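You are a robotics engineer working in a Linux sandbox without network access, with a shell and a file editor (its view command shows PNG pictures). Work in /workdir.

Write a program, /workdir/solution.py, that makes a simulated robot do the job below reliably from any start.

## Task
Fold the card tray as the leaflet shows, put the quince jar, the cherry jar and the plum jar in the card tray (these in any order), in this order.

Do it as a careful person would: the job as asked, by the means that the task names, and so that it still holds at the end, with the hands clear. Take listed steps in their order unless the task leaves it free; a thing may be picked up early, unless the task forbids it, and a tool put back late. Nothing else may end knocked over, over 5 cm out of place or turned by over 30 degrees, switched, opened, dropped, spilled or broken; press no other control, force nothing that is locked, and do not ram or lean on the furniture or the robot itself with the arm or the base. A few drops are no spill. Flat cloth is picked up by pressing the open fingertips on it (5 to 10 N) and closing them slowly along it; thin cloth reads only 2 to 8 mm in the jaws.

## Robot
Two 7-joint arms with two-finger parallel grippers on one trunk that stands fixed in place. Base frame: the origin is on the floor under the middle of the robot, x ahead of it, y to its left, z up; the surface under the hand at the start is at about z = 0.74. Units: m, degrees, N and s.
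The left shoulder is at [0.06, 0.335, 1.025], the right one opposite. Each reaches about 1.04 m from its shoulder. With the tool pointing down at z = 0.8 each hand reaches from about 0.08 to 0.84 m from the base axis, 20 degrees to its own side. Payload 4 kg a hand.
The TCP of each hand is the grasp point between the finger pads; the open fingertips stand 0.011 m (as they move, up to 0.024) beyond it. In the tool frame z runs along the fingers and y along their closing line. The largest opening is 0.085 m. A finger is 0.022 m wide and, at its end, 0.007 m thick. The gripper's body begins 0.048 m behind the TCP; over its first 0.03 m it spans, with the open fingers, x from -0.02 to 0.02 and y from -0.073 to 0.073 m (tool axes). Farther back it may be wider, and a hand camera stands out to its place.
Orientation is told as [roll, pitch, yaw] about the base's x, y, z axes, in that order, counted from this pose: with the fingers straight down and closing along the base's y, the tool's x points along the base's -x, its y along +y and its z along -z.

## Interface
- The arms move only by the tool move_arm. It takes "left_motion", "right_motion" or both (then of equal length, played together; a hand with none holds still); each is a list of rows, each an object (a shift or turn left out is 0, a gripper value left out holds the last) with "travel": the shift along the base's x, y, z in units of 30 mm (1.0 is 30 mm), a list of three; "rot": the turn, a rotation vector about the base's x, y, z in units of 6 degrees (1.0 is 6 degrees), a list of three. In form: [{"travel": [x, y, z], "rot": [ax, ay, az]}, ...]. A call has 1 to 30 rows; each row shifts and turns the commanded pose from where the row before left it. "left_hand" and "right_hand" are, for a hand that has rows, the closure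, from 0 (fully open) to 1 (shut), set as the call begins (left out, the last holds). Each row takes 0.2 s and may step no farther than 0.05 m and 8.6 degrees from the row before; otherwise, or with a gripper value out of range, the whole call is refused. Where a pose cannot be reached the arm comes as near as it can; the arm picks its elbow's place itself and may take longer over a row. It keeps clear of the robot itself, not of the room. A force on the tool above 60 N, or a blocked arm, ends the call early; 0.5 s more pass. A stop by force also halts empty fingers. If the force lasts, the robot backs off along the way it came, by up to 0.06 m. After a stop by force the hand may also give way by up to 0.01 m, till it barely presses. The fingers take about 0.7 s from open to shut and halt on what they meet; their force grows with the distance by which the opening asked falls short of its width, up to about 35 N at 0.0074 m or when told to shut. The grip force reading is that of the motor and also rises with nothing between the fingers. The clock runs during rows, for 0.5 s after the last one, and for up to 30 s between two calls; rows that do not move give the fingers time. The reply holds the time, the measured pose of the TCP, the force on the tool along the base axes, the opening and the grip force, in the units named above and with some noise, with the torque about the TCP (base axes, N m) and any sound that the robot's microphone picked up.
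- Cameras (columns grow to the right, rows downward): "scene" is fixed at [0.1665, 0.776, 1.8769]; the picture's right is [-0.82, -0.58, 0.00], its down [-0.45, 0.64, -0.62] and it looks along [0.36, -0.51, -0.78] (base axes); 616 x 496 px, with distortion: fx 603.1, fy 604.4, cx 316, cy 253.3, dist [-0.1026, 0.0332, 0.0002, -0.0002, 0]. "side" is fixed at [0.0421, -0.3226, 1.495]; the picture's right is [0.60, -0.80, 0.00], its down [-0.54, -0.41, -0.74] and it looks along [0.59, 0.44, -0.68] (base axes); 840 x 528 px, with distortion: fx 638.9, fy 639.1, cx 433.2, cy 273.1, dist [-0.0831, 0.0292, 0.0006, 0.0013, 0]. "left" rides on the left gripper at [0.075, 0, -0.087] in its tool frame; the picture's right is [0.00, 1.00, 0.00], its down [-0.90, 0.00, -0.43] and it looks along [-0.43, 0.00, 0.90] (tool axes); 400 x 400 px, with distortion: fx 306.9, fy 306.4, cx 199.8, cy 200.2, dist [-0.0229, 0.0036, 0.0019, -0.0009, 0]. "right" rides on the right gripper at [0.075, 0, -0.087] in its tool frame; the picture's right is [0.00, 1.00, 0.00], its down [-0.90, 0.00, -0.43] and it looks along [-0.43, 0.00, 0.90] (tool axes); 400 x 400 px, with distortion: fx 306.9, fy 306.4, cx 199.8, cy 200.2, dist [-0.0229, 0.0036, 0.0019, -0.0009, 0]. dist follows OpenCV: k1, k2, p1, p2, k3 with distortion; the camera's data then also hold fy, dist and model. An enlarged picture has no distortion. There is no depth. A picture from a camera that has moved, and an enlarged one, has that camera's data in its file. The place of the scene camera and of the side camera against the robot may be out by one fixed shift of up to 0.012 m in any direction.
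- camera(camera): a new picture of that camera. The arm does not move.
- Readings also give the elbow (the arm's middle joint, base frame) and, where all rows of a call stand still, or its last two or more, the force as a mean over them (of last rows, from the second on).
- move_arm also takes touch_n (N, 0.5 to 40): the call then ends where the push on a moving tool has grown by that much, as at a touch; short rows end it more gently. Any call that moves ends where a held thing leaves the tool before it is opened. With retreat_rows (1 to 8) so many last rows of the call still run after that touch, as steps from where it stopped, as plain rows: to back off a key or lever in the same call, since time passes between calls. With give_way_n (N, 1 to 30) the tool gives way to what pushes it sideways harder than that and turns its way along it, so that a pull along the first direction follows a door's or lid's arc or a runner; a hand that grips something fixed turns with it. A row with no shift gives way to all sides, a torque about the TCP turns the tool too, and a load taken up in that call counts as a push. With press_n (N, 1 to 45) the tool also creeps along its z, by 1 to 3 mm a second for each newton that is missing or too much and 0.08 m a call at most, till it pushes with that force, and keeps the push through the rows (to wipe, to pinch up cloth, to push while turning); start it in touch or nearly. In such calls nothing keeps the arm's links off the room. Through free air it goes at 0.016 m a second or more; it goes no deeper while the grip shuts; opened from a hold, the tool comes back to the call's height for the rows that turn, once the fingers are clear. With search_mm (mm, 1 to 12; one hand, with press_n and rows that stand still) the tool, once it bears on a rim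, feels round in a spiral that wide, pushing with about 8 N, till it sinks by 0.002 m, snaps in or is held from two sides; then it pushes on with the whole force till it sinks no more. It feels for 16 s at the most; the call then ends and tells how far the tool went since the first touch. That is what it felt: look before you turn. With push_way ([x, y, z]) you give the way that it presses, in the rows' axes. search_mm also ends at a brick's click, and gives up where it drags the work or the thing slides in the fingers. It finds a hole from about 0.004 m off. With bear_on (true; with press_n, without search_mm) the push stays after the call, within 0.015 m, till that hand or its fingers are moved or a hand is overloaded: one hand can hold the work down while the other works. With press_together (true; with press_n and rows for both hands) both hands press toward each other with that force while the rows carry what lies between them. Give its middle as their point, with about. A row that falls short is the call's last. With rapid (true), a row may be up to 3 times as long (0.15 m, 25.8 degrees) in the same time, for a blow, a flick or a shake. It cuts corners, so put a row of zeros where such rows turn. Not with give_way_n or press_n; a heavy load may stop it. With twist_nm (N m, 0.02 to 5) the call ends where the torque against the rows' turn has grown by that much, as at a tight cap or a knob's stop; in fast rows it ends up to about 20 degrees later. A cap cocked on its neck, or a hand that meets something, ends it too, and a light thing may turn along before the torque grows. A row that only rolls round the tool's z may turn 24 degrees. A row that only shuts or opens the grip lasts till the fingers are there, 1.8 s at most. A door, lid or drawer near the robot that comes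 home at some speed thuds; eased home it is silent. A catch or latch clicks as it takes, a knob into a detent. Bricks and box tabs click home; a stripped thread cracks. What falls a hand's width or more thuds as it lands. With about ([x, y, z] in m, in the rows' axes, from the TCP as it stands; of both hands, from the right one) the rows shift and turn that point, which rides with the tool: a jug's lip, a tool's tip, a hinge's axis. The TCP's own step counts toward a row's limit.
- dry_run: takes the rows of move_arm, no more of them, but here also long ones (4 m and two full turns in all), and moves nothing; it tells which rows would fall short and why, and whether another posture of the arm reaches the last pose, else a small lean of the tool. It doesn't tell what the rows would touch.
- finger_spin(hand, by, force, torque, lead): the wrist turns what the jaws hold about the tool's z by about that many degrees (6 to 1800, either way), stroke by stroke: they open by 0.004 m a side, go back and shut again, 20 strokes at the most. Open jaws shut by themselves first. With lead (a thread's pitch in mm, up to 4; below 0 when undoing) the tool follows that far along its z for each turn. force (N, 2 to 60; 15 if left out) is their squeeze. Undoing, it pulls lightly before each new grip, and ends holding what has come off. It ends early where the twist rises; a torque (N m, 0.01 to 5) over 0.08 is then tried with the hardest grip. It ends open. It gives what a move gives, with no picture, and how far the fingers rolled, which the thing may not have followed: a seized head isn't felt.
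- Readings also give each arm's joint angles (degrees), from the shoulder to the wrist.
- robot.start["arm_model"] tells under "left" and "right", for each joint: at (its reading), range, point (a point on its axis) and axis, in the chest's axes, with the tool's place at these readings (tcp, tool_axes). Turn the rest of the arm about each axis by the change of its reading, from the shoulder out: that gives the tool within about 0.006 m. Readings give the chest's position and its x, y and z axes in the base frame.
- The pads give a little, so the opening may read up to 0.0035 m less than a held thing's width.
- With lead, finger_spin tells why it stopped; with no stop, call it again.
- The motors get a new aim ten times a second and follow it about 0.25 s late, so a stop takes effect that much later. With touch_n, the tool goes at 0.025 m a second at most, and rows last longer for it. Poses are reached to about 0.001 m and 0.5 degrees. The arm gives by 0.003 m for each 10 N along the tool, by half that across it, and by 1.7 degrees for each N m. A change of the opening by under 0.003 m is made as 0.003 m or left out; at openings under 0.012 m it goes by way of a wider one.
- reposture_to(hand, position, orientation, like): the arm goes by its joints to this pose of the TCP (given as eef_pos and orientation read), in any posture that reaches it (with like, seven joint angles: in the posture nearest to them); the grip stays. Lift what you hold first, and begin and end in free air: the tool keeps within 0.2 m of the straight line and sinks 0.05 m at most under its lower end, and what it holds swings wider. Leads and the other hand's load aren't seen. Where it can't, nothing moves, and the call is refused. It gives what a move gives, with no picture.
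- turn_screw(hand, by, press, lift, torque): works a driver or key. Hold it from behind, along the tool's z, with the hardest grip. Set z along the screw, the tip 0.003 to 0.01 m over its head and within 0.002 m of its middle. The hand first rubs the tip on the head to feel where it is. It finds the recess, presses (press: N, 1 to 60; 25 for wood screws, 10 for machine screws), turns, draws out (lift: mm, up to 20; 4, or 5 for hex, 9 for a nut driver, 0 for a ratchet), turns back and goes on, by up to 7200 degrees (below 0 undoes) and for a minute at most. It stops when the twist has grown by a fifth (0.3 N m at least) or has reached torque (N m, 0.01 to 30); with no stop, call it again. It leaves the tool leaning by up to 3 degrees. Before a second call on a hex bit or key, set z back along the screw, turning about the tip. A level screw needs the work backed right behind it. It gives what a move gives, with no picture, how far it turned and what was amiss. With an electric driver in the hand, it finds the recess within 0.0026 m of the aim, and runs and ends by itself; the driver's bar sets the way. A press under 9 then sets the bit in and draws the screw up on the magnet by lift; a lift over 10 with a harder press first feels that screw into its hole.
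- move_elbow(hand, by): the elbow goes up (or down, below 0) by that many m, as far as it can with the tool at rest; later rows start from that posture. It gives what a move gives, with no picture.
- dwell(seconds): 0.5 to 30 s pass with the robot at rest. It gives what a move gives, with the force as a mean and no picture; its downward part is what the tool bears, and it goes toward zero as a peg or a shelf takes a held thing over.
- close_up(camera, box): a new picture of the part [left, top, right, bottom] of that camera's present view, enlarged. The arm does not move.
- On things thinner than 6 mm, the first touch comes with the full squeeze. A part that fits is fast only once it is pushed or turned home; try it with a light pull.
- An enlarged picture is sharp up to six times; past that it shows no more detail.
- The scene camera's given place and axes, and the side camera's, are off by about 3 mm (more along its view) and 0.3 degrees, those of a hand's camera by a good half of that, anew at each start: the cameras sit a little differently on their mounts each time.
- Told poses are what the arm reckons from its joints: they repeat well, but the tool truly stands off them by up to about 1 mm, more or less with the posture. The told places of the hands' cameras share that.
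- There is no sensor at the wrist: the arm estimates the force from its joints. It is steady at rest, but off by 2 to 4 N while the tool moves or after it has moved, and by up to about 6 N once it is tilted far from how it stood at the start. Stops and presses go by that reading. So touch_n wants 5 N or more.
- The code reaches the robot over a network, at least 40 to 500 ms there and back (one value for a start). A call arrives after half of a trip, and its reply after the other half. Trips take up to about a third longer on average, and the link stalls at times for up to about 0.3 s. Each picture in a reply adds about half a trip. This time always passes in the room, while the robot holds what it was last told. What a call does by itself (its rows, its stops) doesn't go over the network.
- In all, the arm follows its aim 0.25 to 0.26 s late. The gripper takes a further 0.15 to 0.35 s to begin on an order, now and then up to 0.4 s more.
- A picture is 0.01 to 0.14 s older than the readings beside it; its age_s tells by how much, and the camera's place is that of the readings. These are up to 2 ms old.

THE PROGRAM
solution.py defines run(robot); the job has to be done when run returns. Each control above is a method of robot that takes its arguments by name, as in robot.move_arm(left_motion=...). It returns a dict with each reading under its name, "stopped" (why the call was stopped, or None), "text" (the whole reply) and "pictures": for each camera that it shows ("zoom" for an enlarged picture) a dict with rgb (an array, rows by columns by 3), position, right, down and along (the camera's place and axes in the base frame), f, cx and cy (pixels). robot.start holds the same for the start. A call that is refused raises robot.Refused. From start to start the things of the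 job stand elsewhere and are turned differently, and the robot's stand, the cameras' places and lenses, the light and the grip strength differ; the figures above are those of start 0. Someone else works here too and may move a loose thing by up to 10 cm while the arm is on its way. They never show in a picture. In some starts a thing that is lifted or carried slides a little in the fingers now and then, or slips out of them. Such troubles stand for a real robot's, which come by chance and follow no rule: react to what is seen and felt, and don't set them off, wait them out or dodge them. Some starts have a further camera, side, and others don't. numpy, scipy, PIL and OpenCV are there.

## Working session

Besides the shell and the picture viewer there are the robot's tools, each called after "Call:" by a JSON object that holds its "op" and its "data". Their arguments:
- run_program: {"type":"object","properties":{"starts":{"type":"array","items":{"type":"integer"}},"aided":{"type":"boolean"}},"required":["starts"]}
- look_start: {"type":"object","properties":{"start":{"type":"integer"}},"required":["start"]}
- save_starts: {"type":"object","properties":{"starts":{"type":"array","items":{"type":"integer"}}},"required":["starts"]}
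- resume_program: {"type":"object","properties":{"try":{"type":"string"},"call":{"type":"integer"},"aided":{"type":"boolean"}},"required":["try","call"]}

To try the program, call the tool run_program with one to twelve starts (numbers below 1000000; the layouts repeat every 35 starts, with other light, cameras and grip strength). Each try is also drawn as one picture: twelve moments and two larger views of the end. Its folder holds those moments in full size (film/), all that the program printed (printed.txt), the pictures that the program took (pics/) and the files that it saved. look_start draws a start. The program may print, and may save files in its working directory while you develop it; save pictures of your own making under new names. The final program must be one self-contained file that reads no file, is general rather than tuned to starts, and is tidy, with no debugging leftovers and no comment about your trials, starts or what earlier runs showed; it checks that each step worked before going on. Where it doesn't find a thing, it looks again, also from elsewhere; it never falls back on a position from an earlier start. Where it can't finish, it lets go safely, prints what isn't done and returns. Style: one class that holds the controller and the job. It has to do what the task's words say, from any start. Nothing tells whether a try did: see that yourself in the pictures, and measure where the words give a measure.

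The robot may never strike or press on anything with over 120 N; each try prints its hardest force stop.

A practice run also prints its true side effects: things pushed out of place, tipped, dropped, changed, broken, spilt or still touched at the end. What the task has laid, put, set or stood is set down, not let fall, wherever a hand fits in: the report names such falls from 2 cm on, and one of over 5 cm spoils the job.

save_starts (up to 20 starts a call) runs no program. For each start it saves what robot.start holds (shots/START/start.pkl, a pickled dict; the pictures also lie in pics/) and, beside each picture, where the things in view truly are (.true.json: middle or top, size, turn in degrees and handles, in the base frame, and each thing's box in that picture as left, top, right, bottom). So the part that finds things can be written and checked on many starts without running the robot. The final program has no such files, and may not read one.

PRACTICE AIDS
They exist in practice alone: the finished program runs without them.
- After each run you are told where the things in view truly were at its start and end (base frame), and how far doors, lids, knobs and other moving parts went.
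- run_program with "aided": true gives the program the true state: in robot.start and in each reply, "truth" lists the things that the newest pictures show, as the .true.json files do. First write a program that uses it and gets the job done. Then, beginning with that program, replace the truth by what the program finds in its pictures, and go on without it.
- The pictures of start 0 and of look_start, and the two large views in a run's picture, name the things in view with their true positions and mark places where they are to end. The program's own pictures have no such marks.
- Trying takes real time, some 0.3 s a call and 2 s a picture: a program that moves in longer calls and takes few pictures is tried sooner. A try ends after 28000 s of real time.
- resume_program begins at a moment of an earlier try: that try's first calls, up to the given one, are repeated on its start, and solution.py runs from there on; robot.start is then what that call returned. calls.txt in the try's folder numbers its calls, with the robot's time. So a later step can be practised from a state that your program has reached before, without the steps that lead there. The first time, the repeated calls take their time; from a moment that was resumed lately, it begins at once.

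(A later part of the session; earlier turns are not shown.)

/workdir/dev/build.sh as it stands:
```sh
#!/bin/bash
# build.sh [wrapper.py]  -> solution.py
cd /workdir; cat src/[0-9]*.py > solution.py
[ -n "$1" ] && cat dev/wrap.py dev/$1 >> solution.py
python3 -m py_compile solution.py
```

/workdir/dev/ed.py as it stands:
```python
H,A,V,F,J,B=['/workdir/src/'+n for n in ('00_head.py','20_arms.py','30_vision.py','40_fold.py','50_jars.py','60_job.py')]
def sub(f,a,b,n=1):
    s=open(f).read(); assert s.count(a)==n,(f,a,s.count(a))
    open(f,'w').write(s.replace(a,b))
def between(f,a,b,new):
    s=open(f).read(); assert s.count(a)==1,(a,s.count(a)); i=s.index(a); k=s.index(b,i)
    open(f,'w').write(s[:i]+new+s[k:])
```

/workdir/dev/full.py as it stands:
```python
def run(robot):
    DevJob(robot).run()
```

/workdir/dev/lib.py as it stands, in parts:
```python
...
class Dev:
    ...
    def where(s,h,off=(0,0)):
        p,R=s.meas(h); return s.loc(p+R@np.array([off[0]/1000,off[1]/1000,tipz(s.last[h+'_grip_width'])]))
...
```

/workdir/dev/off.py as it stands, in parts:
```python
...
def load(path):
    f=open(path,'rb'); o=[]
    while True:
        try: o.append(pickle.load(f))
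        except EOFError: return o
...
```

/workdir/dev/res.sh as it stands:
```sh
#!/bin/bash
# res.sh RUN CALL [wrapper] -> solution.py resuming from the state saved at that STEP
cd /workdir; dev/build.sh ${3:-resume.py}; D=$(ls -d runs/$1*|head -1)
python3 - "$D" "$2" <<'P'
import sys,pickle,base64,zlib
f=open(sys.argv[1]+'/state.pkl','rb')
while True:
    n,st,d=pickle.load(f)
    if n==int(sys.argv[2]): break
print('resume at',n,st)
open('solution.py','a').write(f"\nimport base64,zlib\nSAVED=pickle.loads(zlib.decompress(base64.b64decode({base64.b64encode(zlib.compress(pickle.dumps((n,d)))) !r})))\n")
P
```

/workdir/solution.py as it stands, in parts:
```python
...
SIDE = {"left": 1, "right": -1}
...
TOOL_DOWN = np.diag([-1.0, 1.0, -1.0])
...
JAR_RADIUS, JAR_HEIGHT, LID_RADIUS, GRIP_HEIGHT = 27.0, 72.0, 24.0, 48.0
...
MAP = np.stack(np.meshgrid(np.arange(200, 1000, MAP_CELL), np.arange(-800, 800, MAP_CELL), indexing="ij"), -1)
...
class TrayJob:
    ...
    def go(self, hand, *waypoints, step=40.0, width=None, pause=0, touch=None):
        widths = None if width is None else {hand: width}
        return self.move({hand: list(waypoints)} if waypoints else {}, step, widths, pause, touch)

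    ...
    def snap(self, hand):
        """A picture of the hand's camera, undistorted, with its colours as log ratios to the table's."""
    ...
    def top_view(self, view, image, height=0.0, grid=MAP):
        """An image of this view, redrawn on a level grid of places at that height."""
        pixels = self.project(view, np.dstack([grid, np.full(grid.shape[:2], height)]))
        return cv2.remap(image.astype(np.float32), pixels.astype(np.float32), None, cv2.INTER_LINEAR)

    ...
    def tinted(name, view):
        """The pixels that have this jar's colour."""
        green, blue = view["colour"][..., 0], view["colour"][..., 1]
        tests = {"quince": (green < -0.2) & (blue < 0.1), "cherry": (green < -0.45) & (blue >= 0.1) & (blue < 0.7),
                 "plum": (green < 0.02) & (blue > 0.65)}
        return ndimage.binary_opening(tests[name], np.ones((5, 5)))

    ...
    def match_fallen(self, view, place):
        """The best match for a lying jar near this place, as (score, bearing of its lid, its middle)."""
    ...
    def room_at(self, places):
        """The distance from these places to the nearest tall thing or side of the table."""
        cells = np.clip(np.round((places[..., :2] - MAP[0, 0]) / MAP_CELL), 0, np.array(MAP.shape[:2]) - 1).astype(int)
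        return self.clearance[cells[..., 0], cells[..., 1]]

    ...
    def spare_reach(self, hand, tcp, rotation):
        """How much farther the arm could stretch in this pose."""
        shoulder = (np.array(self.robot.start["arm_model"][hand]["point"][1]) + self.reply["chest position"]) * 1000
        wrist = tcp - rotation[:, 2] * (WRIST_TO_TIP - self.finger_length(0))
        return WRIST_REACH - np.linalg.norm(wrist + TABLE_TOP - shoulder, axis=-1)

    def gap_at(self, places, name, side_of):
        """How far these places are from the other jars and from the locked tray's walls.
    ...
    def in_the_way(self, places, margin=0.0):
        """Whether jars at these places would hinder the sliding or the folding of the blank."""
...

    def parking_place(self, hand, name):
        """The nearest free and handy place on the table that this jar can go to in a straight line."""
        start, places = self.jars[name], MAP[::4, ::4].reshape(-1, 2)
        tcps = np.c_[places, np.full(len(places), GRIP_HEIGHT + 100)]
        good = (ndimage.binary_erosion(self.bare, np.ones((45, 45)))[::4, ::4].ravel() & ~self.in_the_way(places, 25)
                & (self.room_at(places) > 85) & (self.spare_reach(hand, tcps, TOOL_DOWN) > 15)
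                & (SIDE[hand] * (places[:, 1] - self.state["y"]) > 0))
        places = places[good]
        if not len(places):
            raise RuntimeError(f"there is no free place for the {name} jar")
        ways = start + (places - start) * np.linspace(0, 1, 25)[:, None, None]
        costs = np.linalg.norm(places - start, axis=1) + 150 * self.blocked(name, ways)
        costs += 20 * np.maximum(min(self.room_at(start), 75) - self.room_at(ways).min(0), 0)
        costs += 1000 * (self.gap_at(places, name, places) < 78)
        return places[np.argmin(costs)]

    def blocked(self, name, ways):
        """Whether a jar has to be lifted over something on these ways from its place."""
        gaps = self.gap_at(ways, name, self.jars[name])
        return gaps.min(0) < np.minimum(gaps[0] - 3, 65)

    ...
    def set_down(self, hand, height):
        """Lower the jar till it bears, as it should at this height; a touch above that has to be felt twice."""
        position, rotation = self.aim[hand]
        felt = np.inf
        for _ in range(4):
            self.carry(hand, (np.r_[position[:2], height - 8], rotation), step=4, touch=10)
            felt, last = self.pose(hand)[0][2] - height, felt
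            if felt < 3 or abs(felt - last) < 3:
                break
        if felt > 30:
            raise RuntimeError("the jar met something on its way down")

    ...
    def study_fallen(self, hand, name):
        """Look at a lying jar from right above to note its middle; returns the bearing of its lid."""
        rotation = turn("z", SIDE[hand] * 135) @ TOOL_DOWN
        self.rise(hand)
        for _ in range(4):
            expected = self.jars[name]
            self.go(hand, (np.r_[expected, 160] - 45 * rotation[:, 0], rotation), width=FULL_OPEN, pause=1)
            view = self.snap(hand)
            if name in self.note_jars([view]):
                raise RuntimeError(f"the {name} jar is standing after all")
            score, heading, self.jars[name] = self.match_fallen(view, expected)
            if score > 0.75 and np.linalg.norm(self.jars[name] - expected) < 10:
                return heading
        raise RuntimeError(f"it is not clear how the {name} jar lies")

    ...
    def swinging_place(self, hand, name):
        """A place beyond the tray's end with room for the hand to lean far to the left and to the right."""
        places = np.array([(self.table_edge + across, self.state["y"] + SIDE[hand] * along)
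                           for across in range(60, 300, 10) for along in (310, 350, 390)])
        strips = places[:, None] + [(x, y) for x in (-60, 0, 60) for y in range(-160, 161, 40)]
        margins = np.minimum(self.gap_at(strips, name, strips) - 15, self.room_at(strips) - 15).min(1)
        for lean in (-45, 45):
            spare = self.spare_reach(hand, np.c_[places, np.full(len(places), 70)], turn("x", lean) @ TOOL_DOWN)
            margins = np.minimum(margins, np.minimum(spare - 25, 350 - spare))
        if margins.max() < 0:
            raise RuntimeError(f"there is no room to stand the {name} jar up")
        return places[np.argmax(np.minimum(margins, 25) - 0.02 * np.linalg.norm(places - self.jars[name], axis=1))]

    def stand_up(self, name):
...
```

View /workdir/dev/m.png

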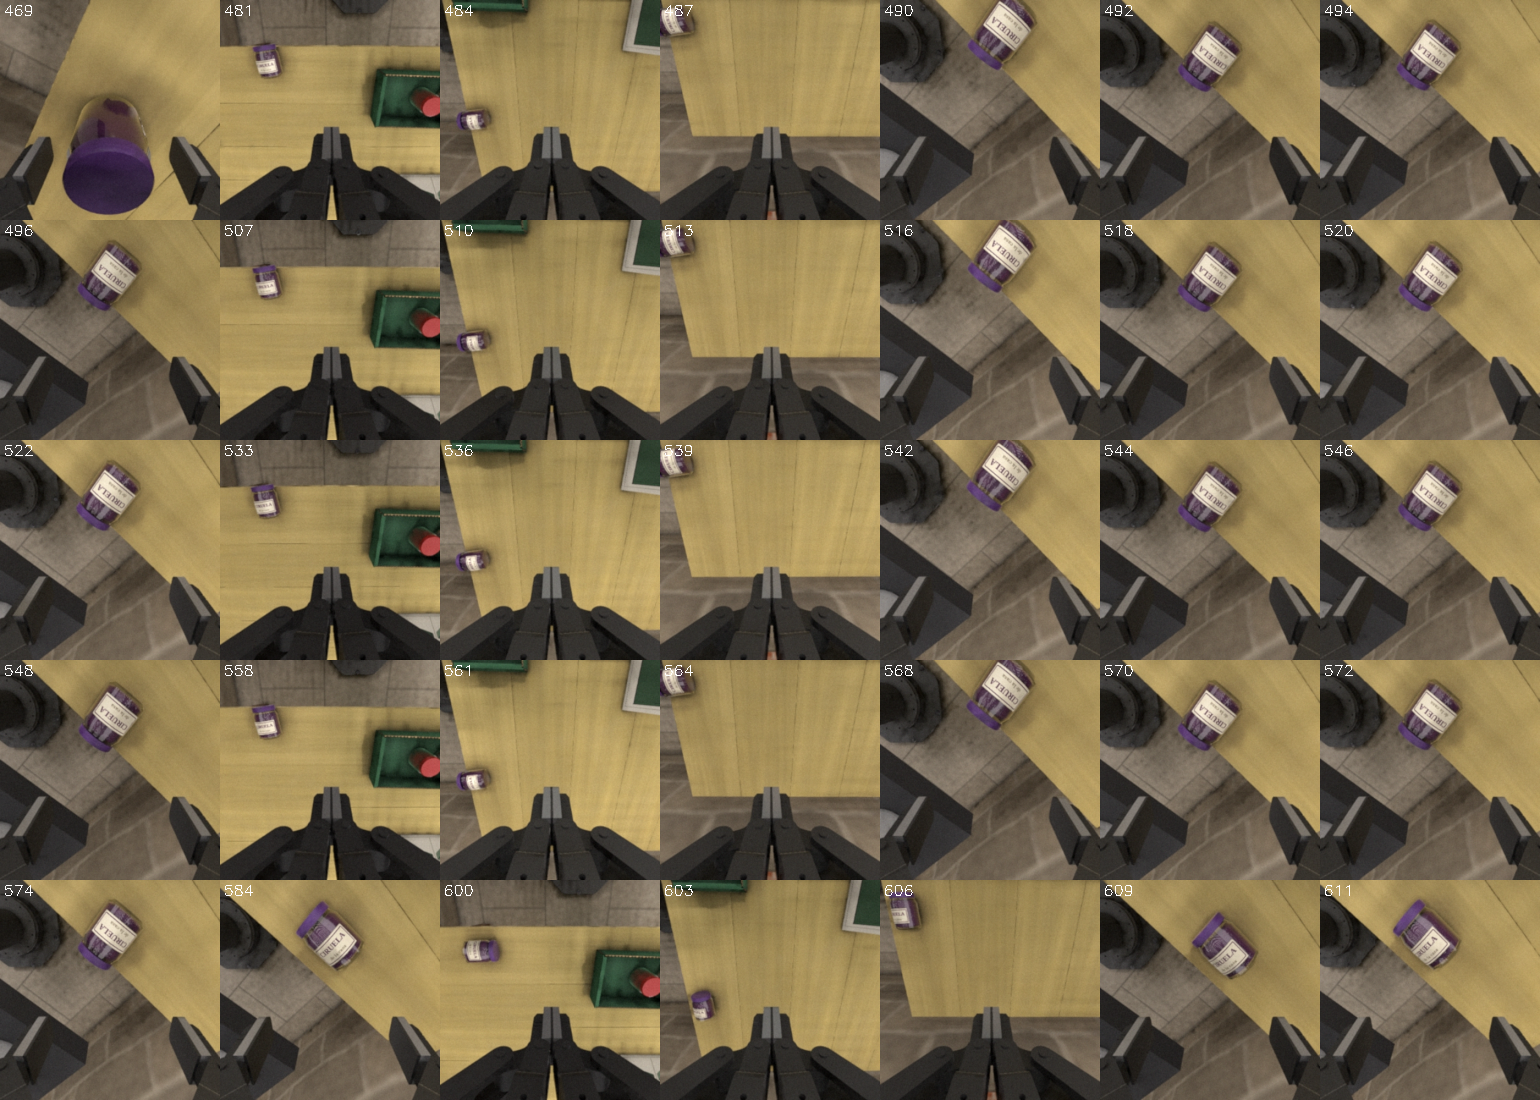

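```bash
cd /workdir; cat > dev/e92.py <<'E'
import sys,json,glob,types,pickle,numpy as np,cv2
M=types.ModuleType('M'); exec(compile(open('solution.py').read(),'sol','exec'),M.__dict__)
np.set_printoptions(precision=1,suppress=True,linewidth=220)
class Fake:
    Refused=ValueError
    start=pickle.load(open('/workdir/shots/0/start.pkl','rb'))
    def camera(s,camera):
        p=json.load(open(s.f[:-3]+'json')); p['rgb']=cv2.imread(s.f)[...,::-1].copy()
        return {'pictures':{camera:p},'text':''}
R=Fake(); J=M.TrayJob(R); J.table_edge=357.
ims=[]
for n in (490,492,494,496,518,544,570,574,584,609,611,621):
    R.f=f'runs/088_start92/pics/{n}_right.png'; v=J.snap('right')
    ev=J.top_view(v,J.tinted('plum',v),27); place=(M.MAP*ev[...,None]).sum((0,1))/ev.sum()
    print(n,J.match_fallen(v,place))
    c=v['colour']; 
    if n==492: print('floor',c[300,130],c[200,100],'label',c[100,205],'lid',c[145,170],'body',c[70,230])
E
python3 dev/e92.py; ls dev | tr '\n' ' '; grep -ln "match_fallen" dev/*.py
```

```text
490 (np.float32(0.89897454), 188, array([ 381., -319.]))
492 (np.float32(0.72090405), 188, array([ 380.5, -319.1]))
floor [ 0.1  0.4 -1.3] [ 0.1  0.3 -0.3] label [0.1 0.4 0.2] lid [-0.2  1.  -0.9] body [-0.2  0.7 -0.9]
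494 (np.float32(0.73452234), 184, array([ 379.8, -319.1]))
496 (np.float32(0.7353463), 184, array([ 380.3, -318.9]))
518 (np.float32(0.7614822), 184, array([ 380.2, -318.2]))
544 (np.float32(0.7331025), 184, array([ 380.4, -318.6]))
570 (np.float32(0.7437451), 184, array([ 380.7, -318.5]))
574 (np.float32(0.75990474), 184, array([ 380.6, -319. ]))
584 (np.float32(1.0737084), 92, array([ 408.3, -324.4]))
609 (np.float32(1.1086137), 92, array([ 404.1, -339.6]))
611 (np.float32(1.1124583), 92, array([ 403.6, -338.6]))
621 (np.float32(1.12214), 88, array([ 407.3, -323.2]))
bt.sh build.sh clean_v1.py collect.py colstat.py drops.py e1.py e10.py e11.py e12.py e13.py e14.py e15.py e16.py e17.py e18.py e19.py e2.py e20.py e21.py e22.py e23.py e24.py e25.py e26.py e27.py e28.py e29.py e3.py e30.py e31.py e32.py e33.py e34.py e35.py e36.py e37.py e38.py e4.py e5.py e6.py e7.py e8.py e89.py e9.py e92.py ed.py fitk.py full.py handview.py kin.py lib.py ly.py ly2.py m.png mk.sh off.py ortho.py plan_view.py r1.py reach.py refit.py replay.py res.py res.sh resume.py sheet.py t1.py t49.py t49b.py t49c.py t49d.py t49e.py t76.py topple.py wrap.py dev/clean_v1.py
dev/e92.py
```

```bash
cd /workdir; python3 - <<'E'
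import sys; sys.path.insert(0,'dev')
from ed import *
sub(J,"""        for _ in range(4):
            expected = self.jars[name]
            self.go(hand, (np.r_[expected, 160]""","""        for wanted in (0.8, 0.75, 0.65, 0.55):
            expected = self.jars[name]
            self.go(hand, (np.r_[expected, 160]""")
sub(J,"score > 0.75 and","score > wanted and")
between(J,"    def parking_place(","    def blocked(",'''    def parking_place(self, hand, name):
        """The nearest other free place on the table where an upright hand can take this jar again."""
        start, places = self.jars[name], MAP[::4, ::4].reshape(-1, 2)
        distances = np.linalg.norm(places - start, axis=1)
        spare = self.spare_reach(hand, np.c_[places, np.full(len(places), GRIP_HEIGHT + 100)], TOOL_DOWN)
        good = (ndimage.binary_erosion(self.bare, np.ones((45, 45)))[::4, ::4].ravel() & ~self.in_the_way(places, 25)
                & (self.room_at(places) > 85) & (spare > 15) & (distances > 25)
                & (SIDE[hand] * (places[:, 1] - self.state["y"]) > 0))
        if not good.any():
            raise RuntimeError(f"there is no free place for the {name} jar")
        places, distances, spare = places[good], distances[good], spare[good]
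        ways = start + (places - start) * np.linspace(0, 1, 25)[:, None, None]
        costs = distances + 150 * self.blocked(name, ways) + 1000 * (self.gap_at(places, name, places) < 78)
        costs += 20 * np.maximum(min(self.room_at(start), 75) - self.room_at(ways).min(0), 0)
        costs += 10 * (np.maximum(125 - self.room_at(places), 0) + np.maximum(30 - spare, 0))
        costs += 2 * np.maximum(self.table_edge + 100 - places[:, 0], 0)
        return places[np.argmin(costs)]

''')
sub(J,"""        return places[np.argmax(np.minimum(margins, 25) - 0.02 * np.linalg.norm(places - self.jars[name], axis=1))]
""","""        merits = np.minimum(margins, 25) + 0.2 * np.minimum(places[:, 0] - self.table_edge, 130)
        return places[np.argmax(merits - 0.02 * np.linalg.norm(places - self.jars[name], axis=1) - 99 * (margins < 0))]
""")
E
dev/build.sh; awk 'length>120' solution.py; sed -n 1,60p dev/drops.py; sed -n 1,40p dev/topple.py
```

```text
class Dropper(DevJob):
    """practice only: lets jars fall at chosen places to exercise the recovery"""
    def load_jar(s,name):
        if not s.plan or name in s.dropped or s.fallen: return DevJob.load_jar(s,name)
        across,along,height,tilt,yaw=s.plan.pop(0); s.dropped.add(name)
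        hand=s.hand_for(s.jars[name]); s.stand_by(OTHER[hand]); berth=s.free_berth(name); s.take_jar(hand,name)
        p,R=s.aim[hand]; q,R1=s.tool(hand,across,SIDE[hand]*(berth+along),GRIP_HEIGHT+94-24.7,yaw=yaw)
        R2=R1@turn('y',-tilt)
        s.carry(hand,(p+[0,0,94],R),(q,R1),(q,R2),(q+[0,0,height-94],R2))
        s.carrying=None; s.go(hand,width=75,pause=3); s.carrying=hand; s.go(hand,(s.aim[hand][0]+[0,0,40],R2)); s.carrying=None
        raise RuntimeError('practice drop')
def run(robot):
    j=Dropper(robot); n,d=SAVED; j.__dict__.update(d); j.note(robot.start); j.robot.n=n
    j.state.update({k:90.0 for k in ORDER}); j.plan=list(PLAN); j.dropped=set(); j.run()
def topple(j,name,yaw):
    hand=j.hand_for(j.jars[name]); j.stand_by(OTHER[hand]); j.take_jar(hand,name)
    p,R=j.aim[hand]
    if R[2,2]>-0.99: p=p-[70,0,0]
    R0=turn('z',SIDE[hand]*yaw)@TOOL_DOWN
    R1=turn('z',SIDE[hand]*yaw)@turn('y',50)@TOOL_DOWN
    j.carry(hand,(p+[0,0,25],R),(p+[0,0,25],R0),(p+[0,0,14],R1),(p+[0,0,7],R1))
    j.let_go(hand); j.stand_by(hand)
def run(robot):
    j=DevJob(robot); j.survey(); out=[]
    rng=np.random.default_rng(int(j.state['x']))
    for name in JARS:
        j.attempt('topple',topple,j,name,rng.uniform(100,200))
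    j.take_posture(); n=len(j.shots)
    for x,y,yaw in [(390, 170, 0), (590, 170, 90), (590, 410, 90)]:
        j.move({hand: [j.upright(hand, x, side * y, 320, yaw)] for hand, side in SIDE.items()},widths=dict.fromkeys(SIDE, 0))
        for h in SIDE: j.snap(h)
    out.append(('survey',j.shots[n:],dict(j.T)))
    for name in JARS:
        c=j.truth()[name][:2]; hand=j.hand_for(c); j.stand_by(OTHER[hand]); n=len(j.shots)
        for yaw in (0,90,180,270):
            R=turn('z',SIDE[hand]*yaw)@TOOL_DOWN
            for d in ((-60,50) if yaw<100 else (50,)):
                if j.attempt('go',j.go,hand,(np.r_[c,150]+R[:,0]*d,R),width=85,pause=1): j.snap(hand)
        j.go(hand,(np.r_[c-[50,0],170],turn('z',SIDE[hand]*135)@TOOL_DOWN)); j.stand_by(hand)
        out.append((name,j.shots[n:],dict(j.T)))
    pickle.dump(out,open('lying.pkl','wb'))
```

```bash
cd /workdir; python3 - <<'E'
import sys; sys.path.insert(0,'dev')
from ed import *
sub(J,"""        return places[np.argmax(merits - 0.02 * np.linalg.norm(places - self.jars[name], axis=1) - 99 * (margins < 0))]
""","""        merits -= 0.02 * np.linalg.norm(places - self.jars[name], axis=1)
        return places[np.argmax(np.where(margins < 0, -np.inf, merits))]
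""")
E
grep "^STEP" runs/087_start80/log.txt | tail -5 | cut -c1-150; (cat dev/drops.py; echo "PLAN=[(5,0,94,0,90),(10,0,94,35,90),(-25,0,94,-10,90)]") > dev/drops1.py; N=$(grep "^STEP.*put the" runs/087_start80/log.txt | head -1 | cut -d' ' -f2); dev/res.sh 087_start80 $N drops1.py
```

```text
STEP 277 t=602/1336 roll and lock the right end edge 301.0 q[513.6 386.6] c[ 375.7 -468.3] p[ 591.1 -490 ]
STEP 328 t=690/1582 put the cherry jar in the tray edge 301.0 q[513.6 386.6] c[ 375.7 -468.3] p[ 591.1 -490 ]
STEP 351 t=732/1657 put the quince jar in the tray edge 301.0 q[513.6 386.6] c[426.4  75.9] p[ 591.1 -490 ]
STEP 369 t=762/1710 put the plum jar in the tray edge 301.0 q[421.1 143.9] c[427.3  66.4] p[ 591.1 -490 ]
STEP 388 t=796/1770 None edge 301.0 q[421.1 143.9] c[426.3  76.2] p[426.4   2 ]
resume at 328 put the cherry jar in the tray
```

Call:
{"op": "resume_program", "data": {"try": "087_start80", "call": 328, "aided": true}}

```text
start 80: the program ran to its end; ended at 1041 s after 196 calls; force stops 0; side effects: harvest quince was dropped, not set down; harvest cherry was dropped, not set down; harvest plum was dropped, not set down; quince jar was let fall 10 cm into its place; cherry jar was let fall 6 cm into its place; plum jar was let fall 9 cm into its place; picture: runs/089_start80/film.png
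truly, at the start (base frame, m): card tray middle [0.519, -0.106, 0.741], turned 90.0 degrees; quince jar middle [0.461, 0.215, 0.776], turned 122.0 degrees; card tray inside top [0.515, -0.106, 0.743], turned 90.0 degrees; cherry jar middle [0.374, -0.47, 0.776], turned -150.0 degrees; plum jar middle [0.59, -0.494, 0.776], turned -117.0 degrees; card tray right back ear middle [0.421, 0.044, 0.741], turned to 0.0 degrees (shut 90.0, open 0.0); card tray back wall middle [0.42, -0.106, 0.741], turned to 0.0 degrees (shut 90.0, open 0.0); card tray right outer wall middle [0.518, 0.049, 0.741], turned to 0.0 degrees (shut 90.0, open 0.0); card tray right wall top middle [0.518, 0.084, 0.741], turned to 0.0 degrees (shut 90.0, open 0.0); card tray right inner wall middle [0.517, 0.118, 0.741], turned to 0.0 degrees (shut 90.0, open 0.0); card tray right front ear middle [0.615, 0.045, 0.741], turned to 0.0 degrees (shut 90.0, open 0.0); card tray left back ear middle [0.423, -0.256, 0.741], turned to 0.0 degrees (shut 90.0, open 0.0); card tray front wall middle [0.617, -0.105, 0.741], turned to 0.0 degrees (shut 90.0, open 0.0); card tray left inner wall middle [0.52, -0.33, 0.741], turned to 0.0 degrees (shut 90.0, open 0.0); card tray left outer wall middle [0.519, -0.261, 0.741], turned to 0.0 degrees (shut 90.0, open 0.0); card tray left wall top middle [0.519, -0.296, 0.741], turned to 0.0 degrees (shut 90.0, open 0.0)
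truly, at the end (base frame, m): card tray middle [0.42, 0.085, 0.741], turned 91.0 degrees; quince jar middle [0.421, 0.156, 0.779], turned -154.0 degrees; card tray inside top [0.416, 0.085, 0.743], turned 91.0 degrees; cherry jar middle [0.419, 0.086, 0.779], turned -147.0 degrees; plum jar middle [0.425, 0.012, 0.779], turned -174.0 degrees; card tray left wall top middle [0.423, -0.035, 0.804], turned to 91.8 degrees (shut 90.0, open 0.0); card tray right wall top middle [0.417, 0.205, 0.804], turned to 94.3 degrees (shut 90.0, open 0.0); card tray left back ear middle [0.387, -0.036, 0.771], turned to 89.6 degrees (shut 90.0, open 0.0); card tray left outer wall middle [0.423, -0.039, 0.773], turned to 89.6 degrees (shut 90.0, open 0.0); card tray right back ear middle [0.381, 0.204, 0.771], turned to 89.6 degrees (shut 90.0, open 0.0); card tray right outer wall middle [0.417, 0.208, 0.773], turned to 89.6 degrees (shut 90.0, open 0.0); card tray left inner wall middle [0.423, -0.032, 0.773], turned to 87.6 degrees (shut 90.0, open 0.0); card tray right inner wall middle [0.417, 0.201, 0.773], turned to 85.0 degrees (shut 90.0, open 0.0); card tray left front ear middle [0.46, -0.034, 0.772], turned to 89.6 degrees (shut 90.0, open 0.0); card tray right front ear middle [0.454, 0.206, 0.772], turned to 89.6 degrees (shut 90.0, open 0.0); card tray back wall middle [0.354, 0.083, 0.773], turned to 90.9 degrees (shut 90.0, open 0.0)
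truly, parts that move: card tray right back ear turns from 90 (shut) to 0 (open) degrees: 0 at the start, 0 to 129.5 on the way, 89.6 at the end; card tray back wall turns from 90 (shut) to 0 (open) degrees: 0 at the start, 0 to 133.1 on the way, 90.9 at the end; card tray right outer wall turns from 90 (shut) to 0 (open) degrees: 0 at the start, 0 to 91.5 on the way, 89.6 at the end; card tray right wall top turns from 90 (shut) to 0 (open) degrees: 0 at the start, -0.4 to 99 on the way, 94.3 at the end; card tray right inner wall turns from 90 (shut) to 0 (open) degrees: 0 at the start, 0 to 103.2 on the way, 85 at the end; card tray right front ear turns from 90 (shut) to 0 (open) degrees: 0 at the start, -1.1 to 128.2 on the way, 89.6 at the end; card tray left back ear turns from 90 (shut) to 0 (open) degrees: 0 at the start, 0 to 129 on the way, 89.6 at the end; card tray front wall turns from 90 (shut) to 0 (open) degrees: 0 at the start, 0 to 134.8 on the way, 89.6 at the end
Could not put the cherry jar in the tray practice drop
Could not put the quince jar in the tray practice drop
Could not put the plum jar in the tray practice drop
```

```bash
cd /workdir; grep -E "^(STEP|FAIL|MOVED|JARERR)" runs/089_start80/log.txt | cut -c1-170
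```

```text
STEP 328 t=690/0 put the cherry jar in the tray edge 301.0 q[513.6 386.6] c[ 375.7 -468.3] p[ 591.1 -490 ]
FAIL 344 put the cherry jar in the tray practice drop
STEP 347 t=725/60 look the table over edge 301.0 q[513.6 386.6] c[ 376  -468.9] p[ 591.1 -490 ]
STEP 360 t=743/88 put the cherry jar in the tray edge 301.0 q[512.3 385.7] c[424.4  70.2] p[ 590.4 -491 ]
STEP 374 t=773/138 put the quince jar in the tray edge 301.0 q[512.3 385.7] c[645.7  78.4] p[ 590.4 -491 ]
MOVED 384 quince jar [0.431, 0.149, 0.872] [0.426, 0.127, 0.77] 158.0 -171.0
FAIL 385 put the quince jar in the tray practice drop
STEP 388 t=798/178 look the table over edge 301.0 q[512.5 386.5] c[645.7  78.4] p[ 590.4 -491 ] quince TILT 90
STEP 401 t=813/205 stand the quince jar up edge 301.0 q[430  98.] c[645.5  76.6] p[ 590.1 -491.2] quince TILT 90
STEP 426 t=872/299 put the quince jar in the tray edge 301.0 q[592.6 385.1] c[645.5  76.6] p[ 590.1 -491.2]
STEP 444 t=902/350 put the plum jar in the tray edge 301.0 q[423.6 154.3] c[645.5  76.6] p[ 590.1 -491.2]
FAIL 456 put the plum jar in the tray practice drop
STEP 459 t=930/395 look the table over edge 301.0 q[423.6 154.3] c[645.5  76.6] p[ 590.5 -491.7]
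STEP 472 t=946/420 put the plum jar in the tray edge 301.0 q[422.2 155.9] c[645.3  77.1] p[396.4  32.1]
STEP 486 t=976/473 put the cherry jar in the tray edge 301.0 q[422.2 155.9] c[645.3  77.1] p[653.8 -53.6]
JARERR 1 quince [420.3 160. ] [421. 156.  39.]
STEP 504 t=1008/530 put the plum jar in the tray edge 301.0 q[423.9 154.5] c[422.2  82.4] p[653.8 -53.6]
STEP 522 t=1039/580 None edge 301.0 q[423.9 154.5] c[420.6  91.4] p[427.5  16.2]
```

```bash
cd /workdir; dev/build.sh full.py
```

```text
(no output)
```

Call:
{"op": "run_program", "data": {"starts": [89,92], "aided": true}}

```text
start 89: the program ran to its end; ended at 815 s after 411 calls; force stops 0; side effects: none; picture: runs/090_start89/film.png
truly, at the start (base frame, m): card tray middle [0.586, -0.079, 0.741], turned 78.0 degrees; quince jar middle [0.616, 0.379, 0.776], turned 98.0 degrees; card tray inside top [0.582, -0.078, 0.743], turned 78.0 degrees; cherry jar middle [0.496, -0.47, 0.776], turned -44.0 degrees; plum jar middle [0.723, -0.288, 0.776], turned 10.0 degrees; card tray right back ear middle [0.523, 0.088, 0.741], turned to 0.0 degrees (shut 90.0, open 0.0); card tray right outer wall middle [0.619, 0.072, 0.741], turned to 0.0 degrees (shut 90.0, open 0.0); card tray right wall top middle [0.626, 0.107, 0.741], turned to 0.0 degrees (shut 90.0, open 0.0); card tray right inner wall middle [0.633, 0.14, 0.741], turned to 0.0 degrees (shut 90.0, open 0.0); card tray back wall middle [0.49, -0.058, 0.741], turned to 0.0 degrees (shut 90.0, open 0.0); card tray left inner wall middle [0.538, -0.298, 0.741], turned to 0.0 degrees (shut 90.0, open 0.0); card tray right front ear middle [0.712, 0.047, 0.741], turned to 0.0 degrees (shut 90.0, open 0.0); card tray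 left wall top middle [0.546, -0.265, 0.741], turned to 0.0 degrees (shut 90.0, open 0.0); card tray left outer wall middle [0.553, -0.231, 0.741], turned to 0.0 degrees (shut 90.0, open 0.0); card tray left back ear middle [0.46, -0.205, 0.741], turned to 0.0 degrees (shut 90.0, open 0.0); card tray front wall middle [0.682, -0.1, 0.741], turned to 0.0 degrees (shut 90.0, open 0.0)
truly, at the end (base frame, m): card tray middle [0.52, 0.068, 0.741], turned 90.0 degrees; quince jar middle [0.521, 0.137, 0.779], turned 128.0 degrees; card tray inside top [0.516, 0.068, 0.743], turned 90.0 degrees; cherry jar middle [0.521, -0.002, 0.779], turned -86.0 degrees; plum jar middle [0.521, 0.068, 0.779], turned -18.0 degrees; card tray left wall top middle [0.52, -0.053, 0.804], turned to 93.1 degrees (shut 90.0, open 0.0); card tray right wall top middle [0.52, 0.188, 0.804], turned to 94.1 degrees (shut 90.0, open 0.0); card tray left back ear middle [0.483, -0.053, 0.772], turned to 89.6 degrees (shut 90.0, open 0.0); card tray right back ear middle [0.483, 0.188, 0.772], turned to 89.6 degrees (shut 90.0, open 0.0); card tray left outer wall middle [0.52, -0.056, 0.773], turned to 89.6 degrees (shut 90.0, open 0.0); card tray right outer wall middle [0.52, 0.191, 0.773], turned to 89.6 degrees (shut 90.0, open 0.0); card tray left inner wall middle [0.52, -0.049, 0.773], turned to 86.2 degrees (shut 90.0, open 0.0); card tray right inner wall middle [0.52, 0.184, 0.773], turned to 85.2 degrees (shut 90.0, open 0.0); card tray left front ear middle [0.556, -0.053, 0.772], turned to 89.6 degrees (shut 90.0, open 0.0); card tray right front ear middle [0.556, 0.188, 0.772], turned to 89.6 degrees (shut 90.0, open 0.0); card tray back wall middle [0.453, 0.068, 0.773], turned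 to 89.4 degrees (shut 90.0, open 0.0)
truly, parts that move: card tray right back ear turns from 90 (shut) to 0 (open) degrees: 0 at the start, -0.5 to 130.3 on the way, 89.6 at the end; card tray right outer wall turns from 90 (shut) to 0 (open) degrees: 0 at the start, 0 to 92 on the way, 89.6 at the end; card tray right wall top turns from 90 (shut) to 0 (open) degrees: 0 at the start, -0.5 to 98.8 on the way, 94.1 at the end; card tray right inner wall turns from 90 (shut) to 0 (open) degrees: 0 at the start, 0 to 109.7 on the way, 85.2 at the end; card tray back wall turns from 90 (shut) to 0 (open) degrees: 0 at the start, 0 to 134.4 on the way, 89.4 at the end; card tray left inner wall turns from 90 (shut) to 0 (open) degrees: 0 at the start, 0 to 98 on the way, 86.2 at the end; card tray right front ear turns from 90 (shut) to 0 (open) degrees: 0 at the start, -1 to 130.4 on the way, 89.6 at the end; card tray left wall top turns from 90 (shut) to 0 (open) degrees: 0 at the start, -0.1 to 99.1 on the way, 93.1 at the end
Could not put the cherry jar in the tray the cherry jar is not where it was

start 92: the program ran to its end; ended at 1017 s after 433 calls; force stops 0; side effects: none; picture: runs/090_start92/film.png
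truly, at the start (base frame, m): card tray middle [0.522, 0.069, 0.741], turned 87.0 degrees; quince jar middle [0.422, 0.354, 0.776], turned -49.0 degrees; card tray inside top [0.518, 0.069, 0.743], turned 87.0 degrees; cherry jar middle [0.668, -0.264, 0.776], turned -147.0 degrees; plum jar middle [0.407, -0.317, 0.776], turned 92.0 degrees; card tray left inner wall middle [0.508, -0.155, 0.741], turned to 0.0 degrees (shut 90.0, open 0.0); card tray back wall middle [0.424, 0.075, 0.741], turned to 0.0 degrees (shut 90.0, open 0.0); card tray left wall top middle [0.51, -0.121, 0.741], turned to 0.0 degrees (shut 90.0, open 0.0); card tray right back ear middle [0.434, 0.224, 0.741], turned to 0.0 degrees (shut 90.0, open 0.0); card tray left outer wall middle [0.512, -0.086, 0.741], turned to 0.0 degrees (shut 90.0, open 0.0); card tray right outer wall middle [0.531, 0.224, 0.741], turned to 0.0 degrees (shut 90.0, open 0.0); card tray left back ear middle [0.416, -0.075, 0.741], turned to 0.0 degrees (shut 90.0, open 0.0); card tray right wall top middle [0.533, 0.258, 0.741], turned to 0.0 degrees (shut 90.0, open 0.0); card tray left front ear middle [0.609, -0.087, 0.741], turned to 0.0 degrees (shut 90.0, open 0.0); card tray right inner wall middle [0.535, 0.293, 0.741], turned to 0.0 degrees (shut 90.0, open 0.0); card tray front wall middle [0.62, 0.063, 0.741], turned to 0.0 degrees (shut 90.0, open 0.0)
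truly, at the end (base frame, m): card tray middle [0.472, 0.071, 0.741], turned 89.0 degrees; quince jar middle [0.475, 0.139, 0.779], turned -19.0 degrees; card tray inside top [0.468, 0.071, 0.743], turned 89.0 degrees; cherry jar middle [0.474, 0.072, 0.779], turned -177.0 degrees; plum jar middle [0.474, -0.001, 0.779], turned 62.0 degrees; card tray left wall top middle [0.47, -0.05, 0.804], turned to 92.0 degrees (shut 90.0, open 0.0); card tray right wall top middle [0.474, 0.191, 0.804], turned to 93.8 degrees (shut 90.0, open 0.0); card tray left back ear middle [0.433, -0.049, 0.772], turned to 89.6 degrees (shut 90.0, open 0.0); card tray right back ear middle [0.437, 0.191, 0.772], turned to 89.6 degrees (shut 90.0, open 0.0); card tray left outer wall middle [0.47, -0.053, 0.773], turned to 89.6 degrees (shut 90.0, open 0.0); card tray right outer wall middle [0.474, 0.194, 0.773], turned to 89.6 degrees (shut 90.0, open 0.0); card tray left inner wall middle [0.47, -0.046, 0.773], turned to 87.4 degrees (shut 90.0, open 0.0); card tray right inner wall middle [0.474, 0.187, 0.773], turned to 85.5 degrees (shut 90.0, open 0.0); card tray left front ear middle [0.507, -0.05, 0.772], turned to 89.6 degrees (shut 90.0, open 0.0); card tray right front ear middle [0.511, 0.19, 0.772], turned to 89.6 degrees (shut 90.0, open 0.0); card tray back wall middle [0.405, 0.072, 0.773], turned to 89.4 degrees (shut 90.0, open 0.0)
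truly, parts that move: card tray left inner wall turns from 90 (shut) to 0 (open) degrees: 0 at the start, 0 to 108.3 on the way, 87.4 at the end; card tray back wall turns from 90 (shut) to 0 (open) degrees: 0 at the start, 0 to 134.5 on the way, 89.4 at the end; card tray left wall top turns from 90 (shut) to 0 (open) degrees: 0 at the start, -0.5 to 98.7 on the way, 92 at the end; card tray right back ear turns from 90 (shut) to 0 (open) degrees: 0 at the start, -0.6 to 128.4 on the way, 89.6 at the end; card tray left outer wall turns from 90 (shut) to 0 (open) degrees: 0 at the start, 0 to 92 on the way, 89.6 at the end; card tray right outer wall turns from 90 (shut) to 0 (open) degrees: 0 at the start, 0 to 91.1 on the way, 89.6 at the end; card tray left back ear turns from 90 (shut) to 0 (open) degrees: 0 at the start, -0.6 to 130.1 on the way, 89.6 at the end; card tray right wall top turns from 90 (shut) to 0 (open) degrees: 0 at the start, -0.1 to 98.8 on the way, 93.8 at the end
```

```bash
cd /workdir; for s in 89 92; do grep -E "^(STEP.*(jar|None)|FAIL|MOVED|JARERR)" runs/090_start$s/log.txt | cut -c1-170; done
```

```text
STEP 0 t=0/0 look the table over edge None 
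STEP 313 t=664/1602 put the plum jar in the tray edge 399.0 q[615.1 380.1] c[ 497.1 -470.5] p[ 726.3 -285.6]
STEP 331 t=690/1659 put the plum jar in the tray edge 399.0 q[615.1 380.1] c[ 497.1 -470.5] p[ 702.9 -318.7]
STEP 349 t=721/1722 put the quince jar in the tray edge 399.0 q[615.1 380.1] c[ 497.1 -470.5] p[522.2  72 ]
STEP 367 t=752/1782 put the cherry jar in the tray edge 399.0 q[521  137.9] c[ 497.1 -470.5] p[523.3  66 ]
MOVED 371 cherry jar [0.496, -0.47, 0.776] [0.461, -0.426, 0.776] -44.0 -53.0
MOVED 373 cherry jar [0.46, -0.425, 0.776] [0.441, -0.4, 0.776] -53.0 -57.0
FAIL 375 put the cherry jar in the tray the cherry jar is not where it was
STEP 391 t=779/1834 put the cherry jar in the tray edge 399.0 q[521.2 138 ] c[ 442  -400.7] p[522.4  72.6]
STEP 409 t=813/1892 None edge 399.0 q[521.2 138 ] c[523.9   0.5] p[522.8  72.1]
STEP 0 t=0/0 look the table over edge None 
STEP 11 t=15/25 move the plum jar aside edge 349.0 q[422.2 354.7] c[ 667.6 -263.1] p[ 409  -318.3]
STEP 25 t=44/69 move the quince jar aside edge 349.0 q[422.2 354.7] c[ 667.6 -263.1] p[ 448.7 -360 ]
STEP 373 t=890/2041 put the cherry jar in the tray edge 349.0 q[561  384.1] c[ 670  -264.4] p[ 448.7 -360 ]
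STEP 395 t=937/2124 put the quince jar in the tray edge 349.0 q[561  384.1] c[476.9  76.1] p[ 448.7 -360 ]
STEP 413 t=974/2184 put the plum jar in the tray edge 349.0 q[476  139.2] c[477.8  68.9] p[ 448.7 -360 ]
STEP 431 t=1013/2247 None edge 349.0 q[476  139.2] c[477.2  76.3] p[477.1   2.1]
```

```bash
cd /workdir; dev/build.sh; cp solution.py dev/clean_v2.py; tail -3 solution.py; grep -c "DevJob\|truth" solution.py
```

```text
def run(robot):
    TrayJob(robot).run()
0
```

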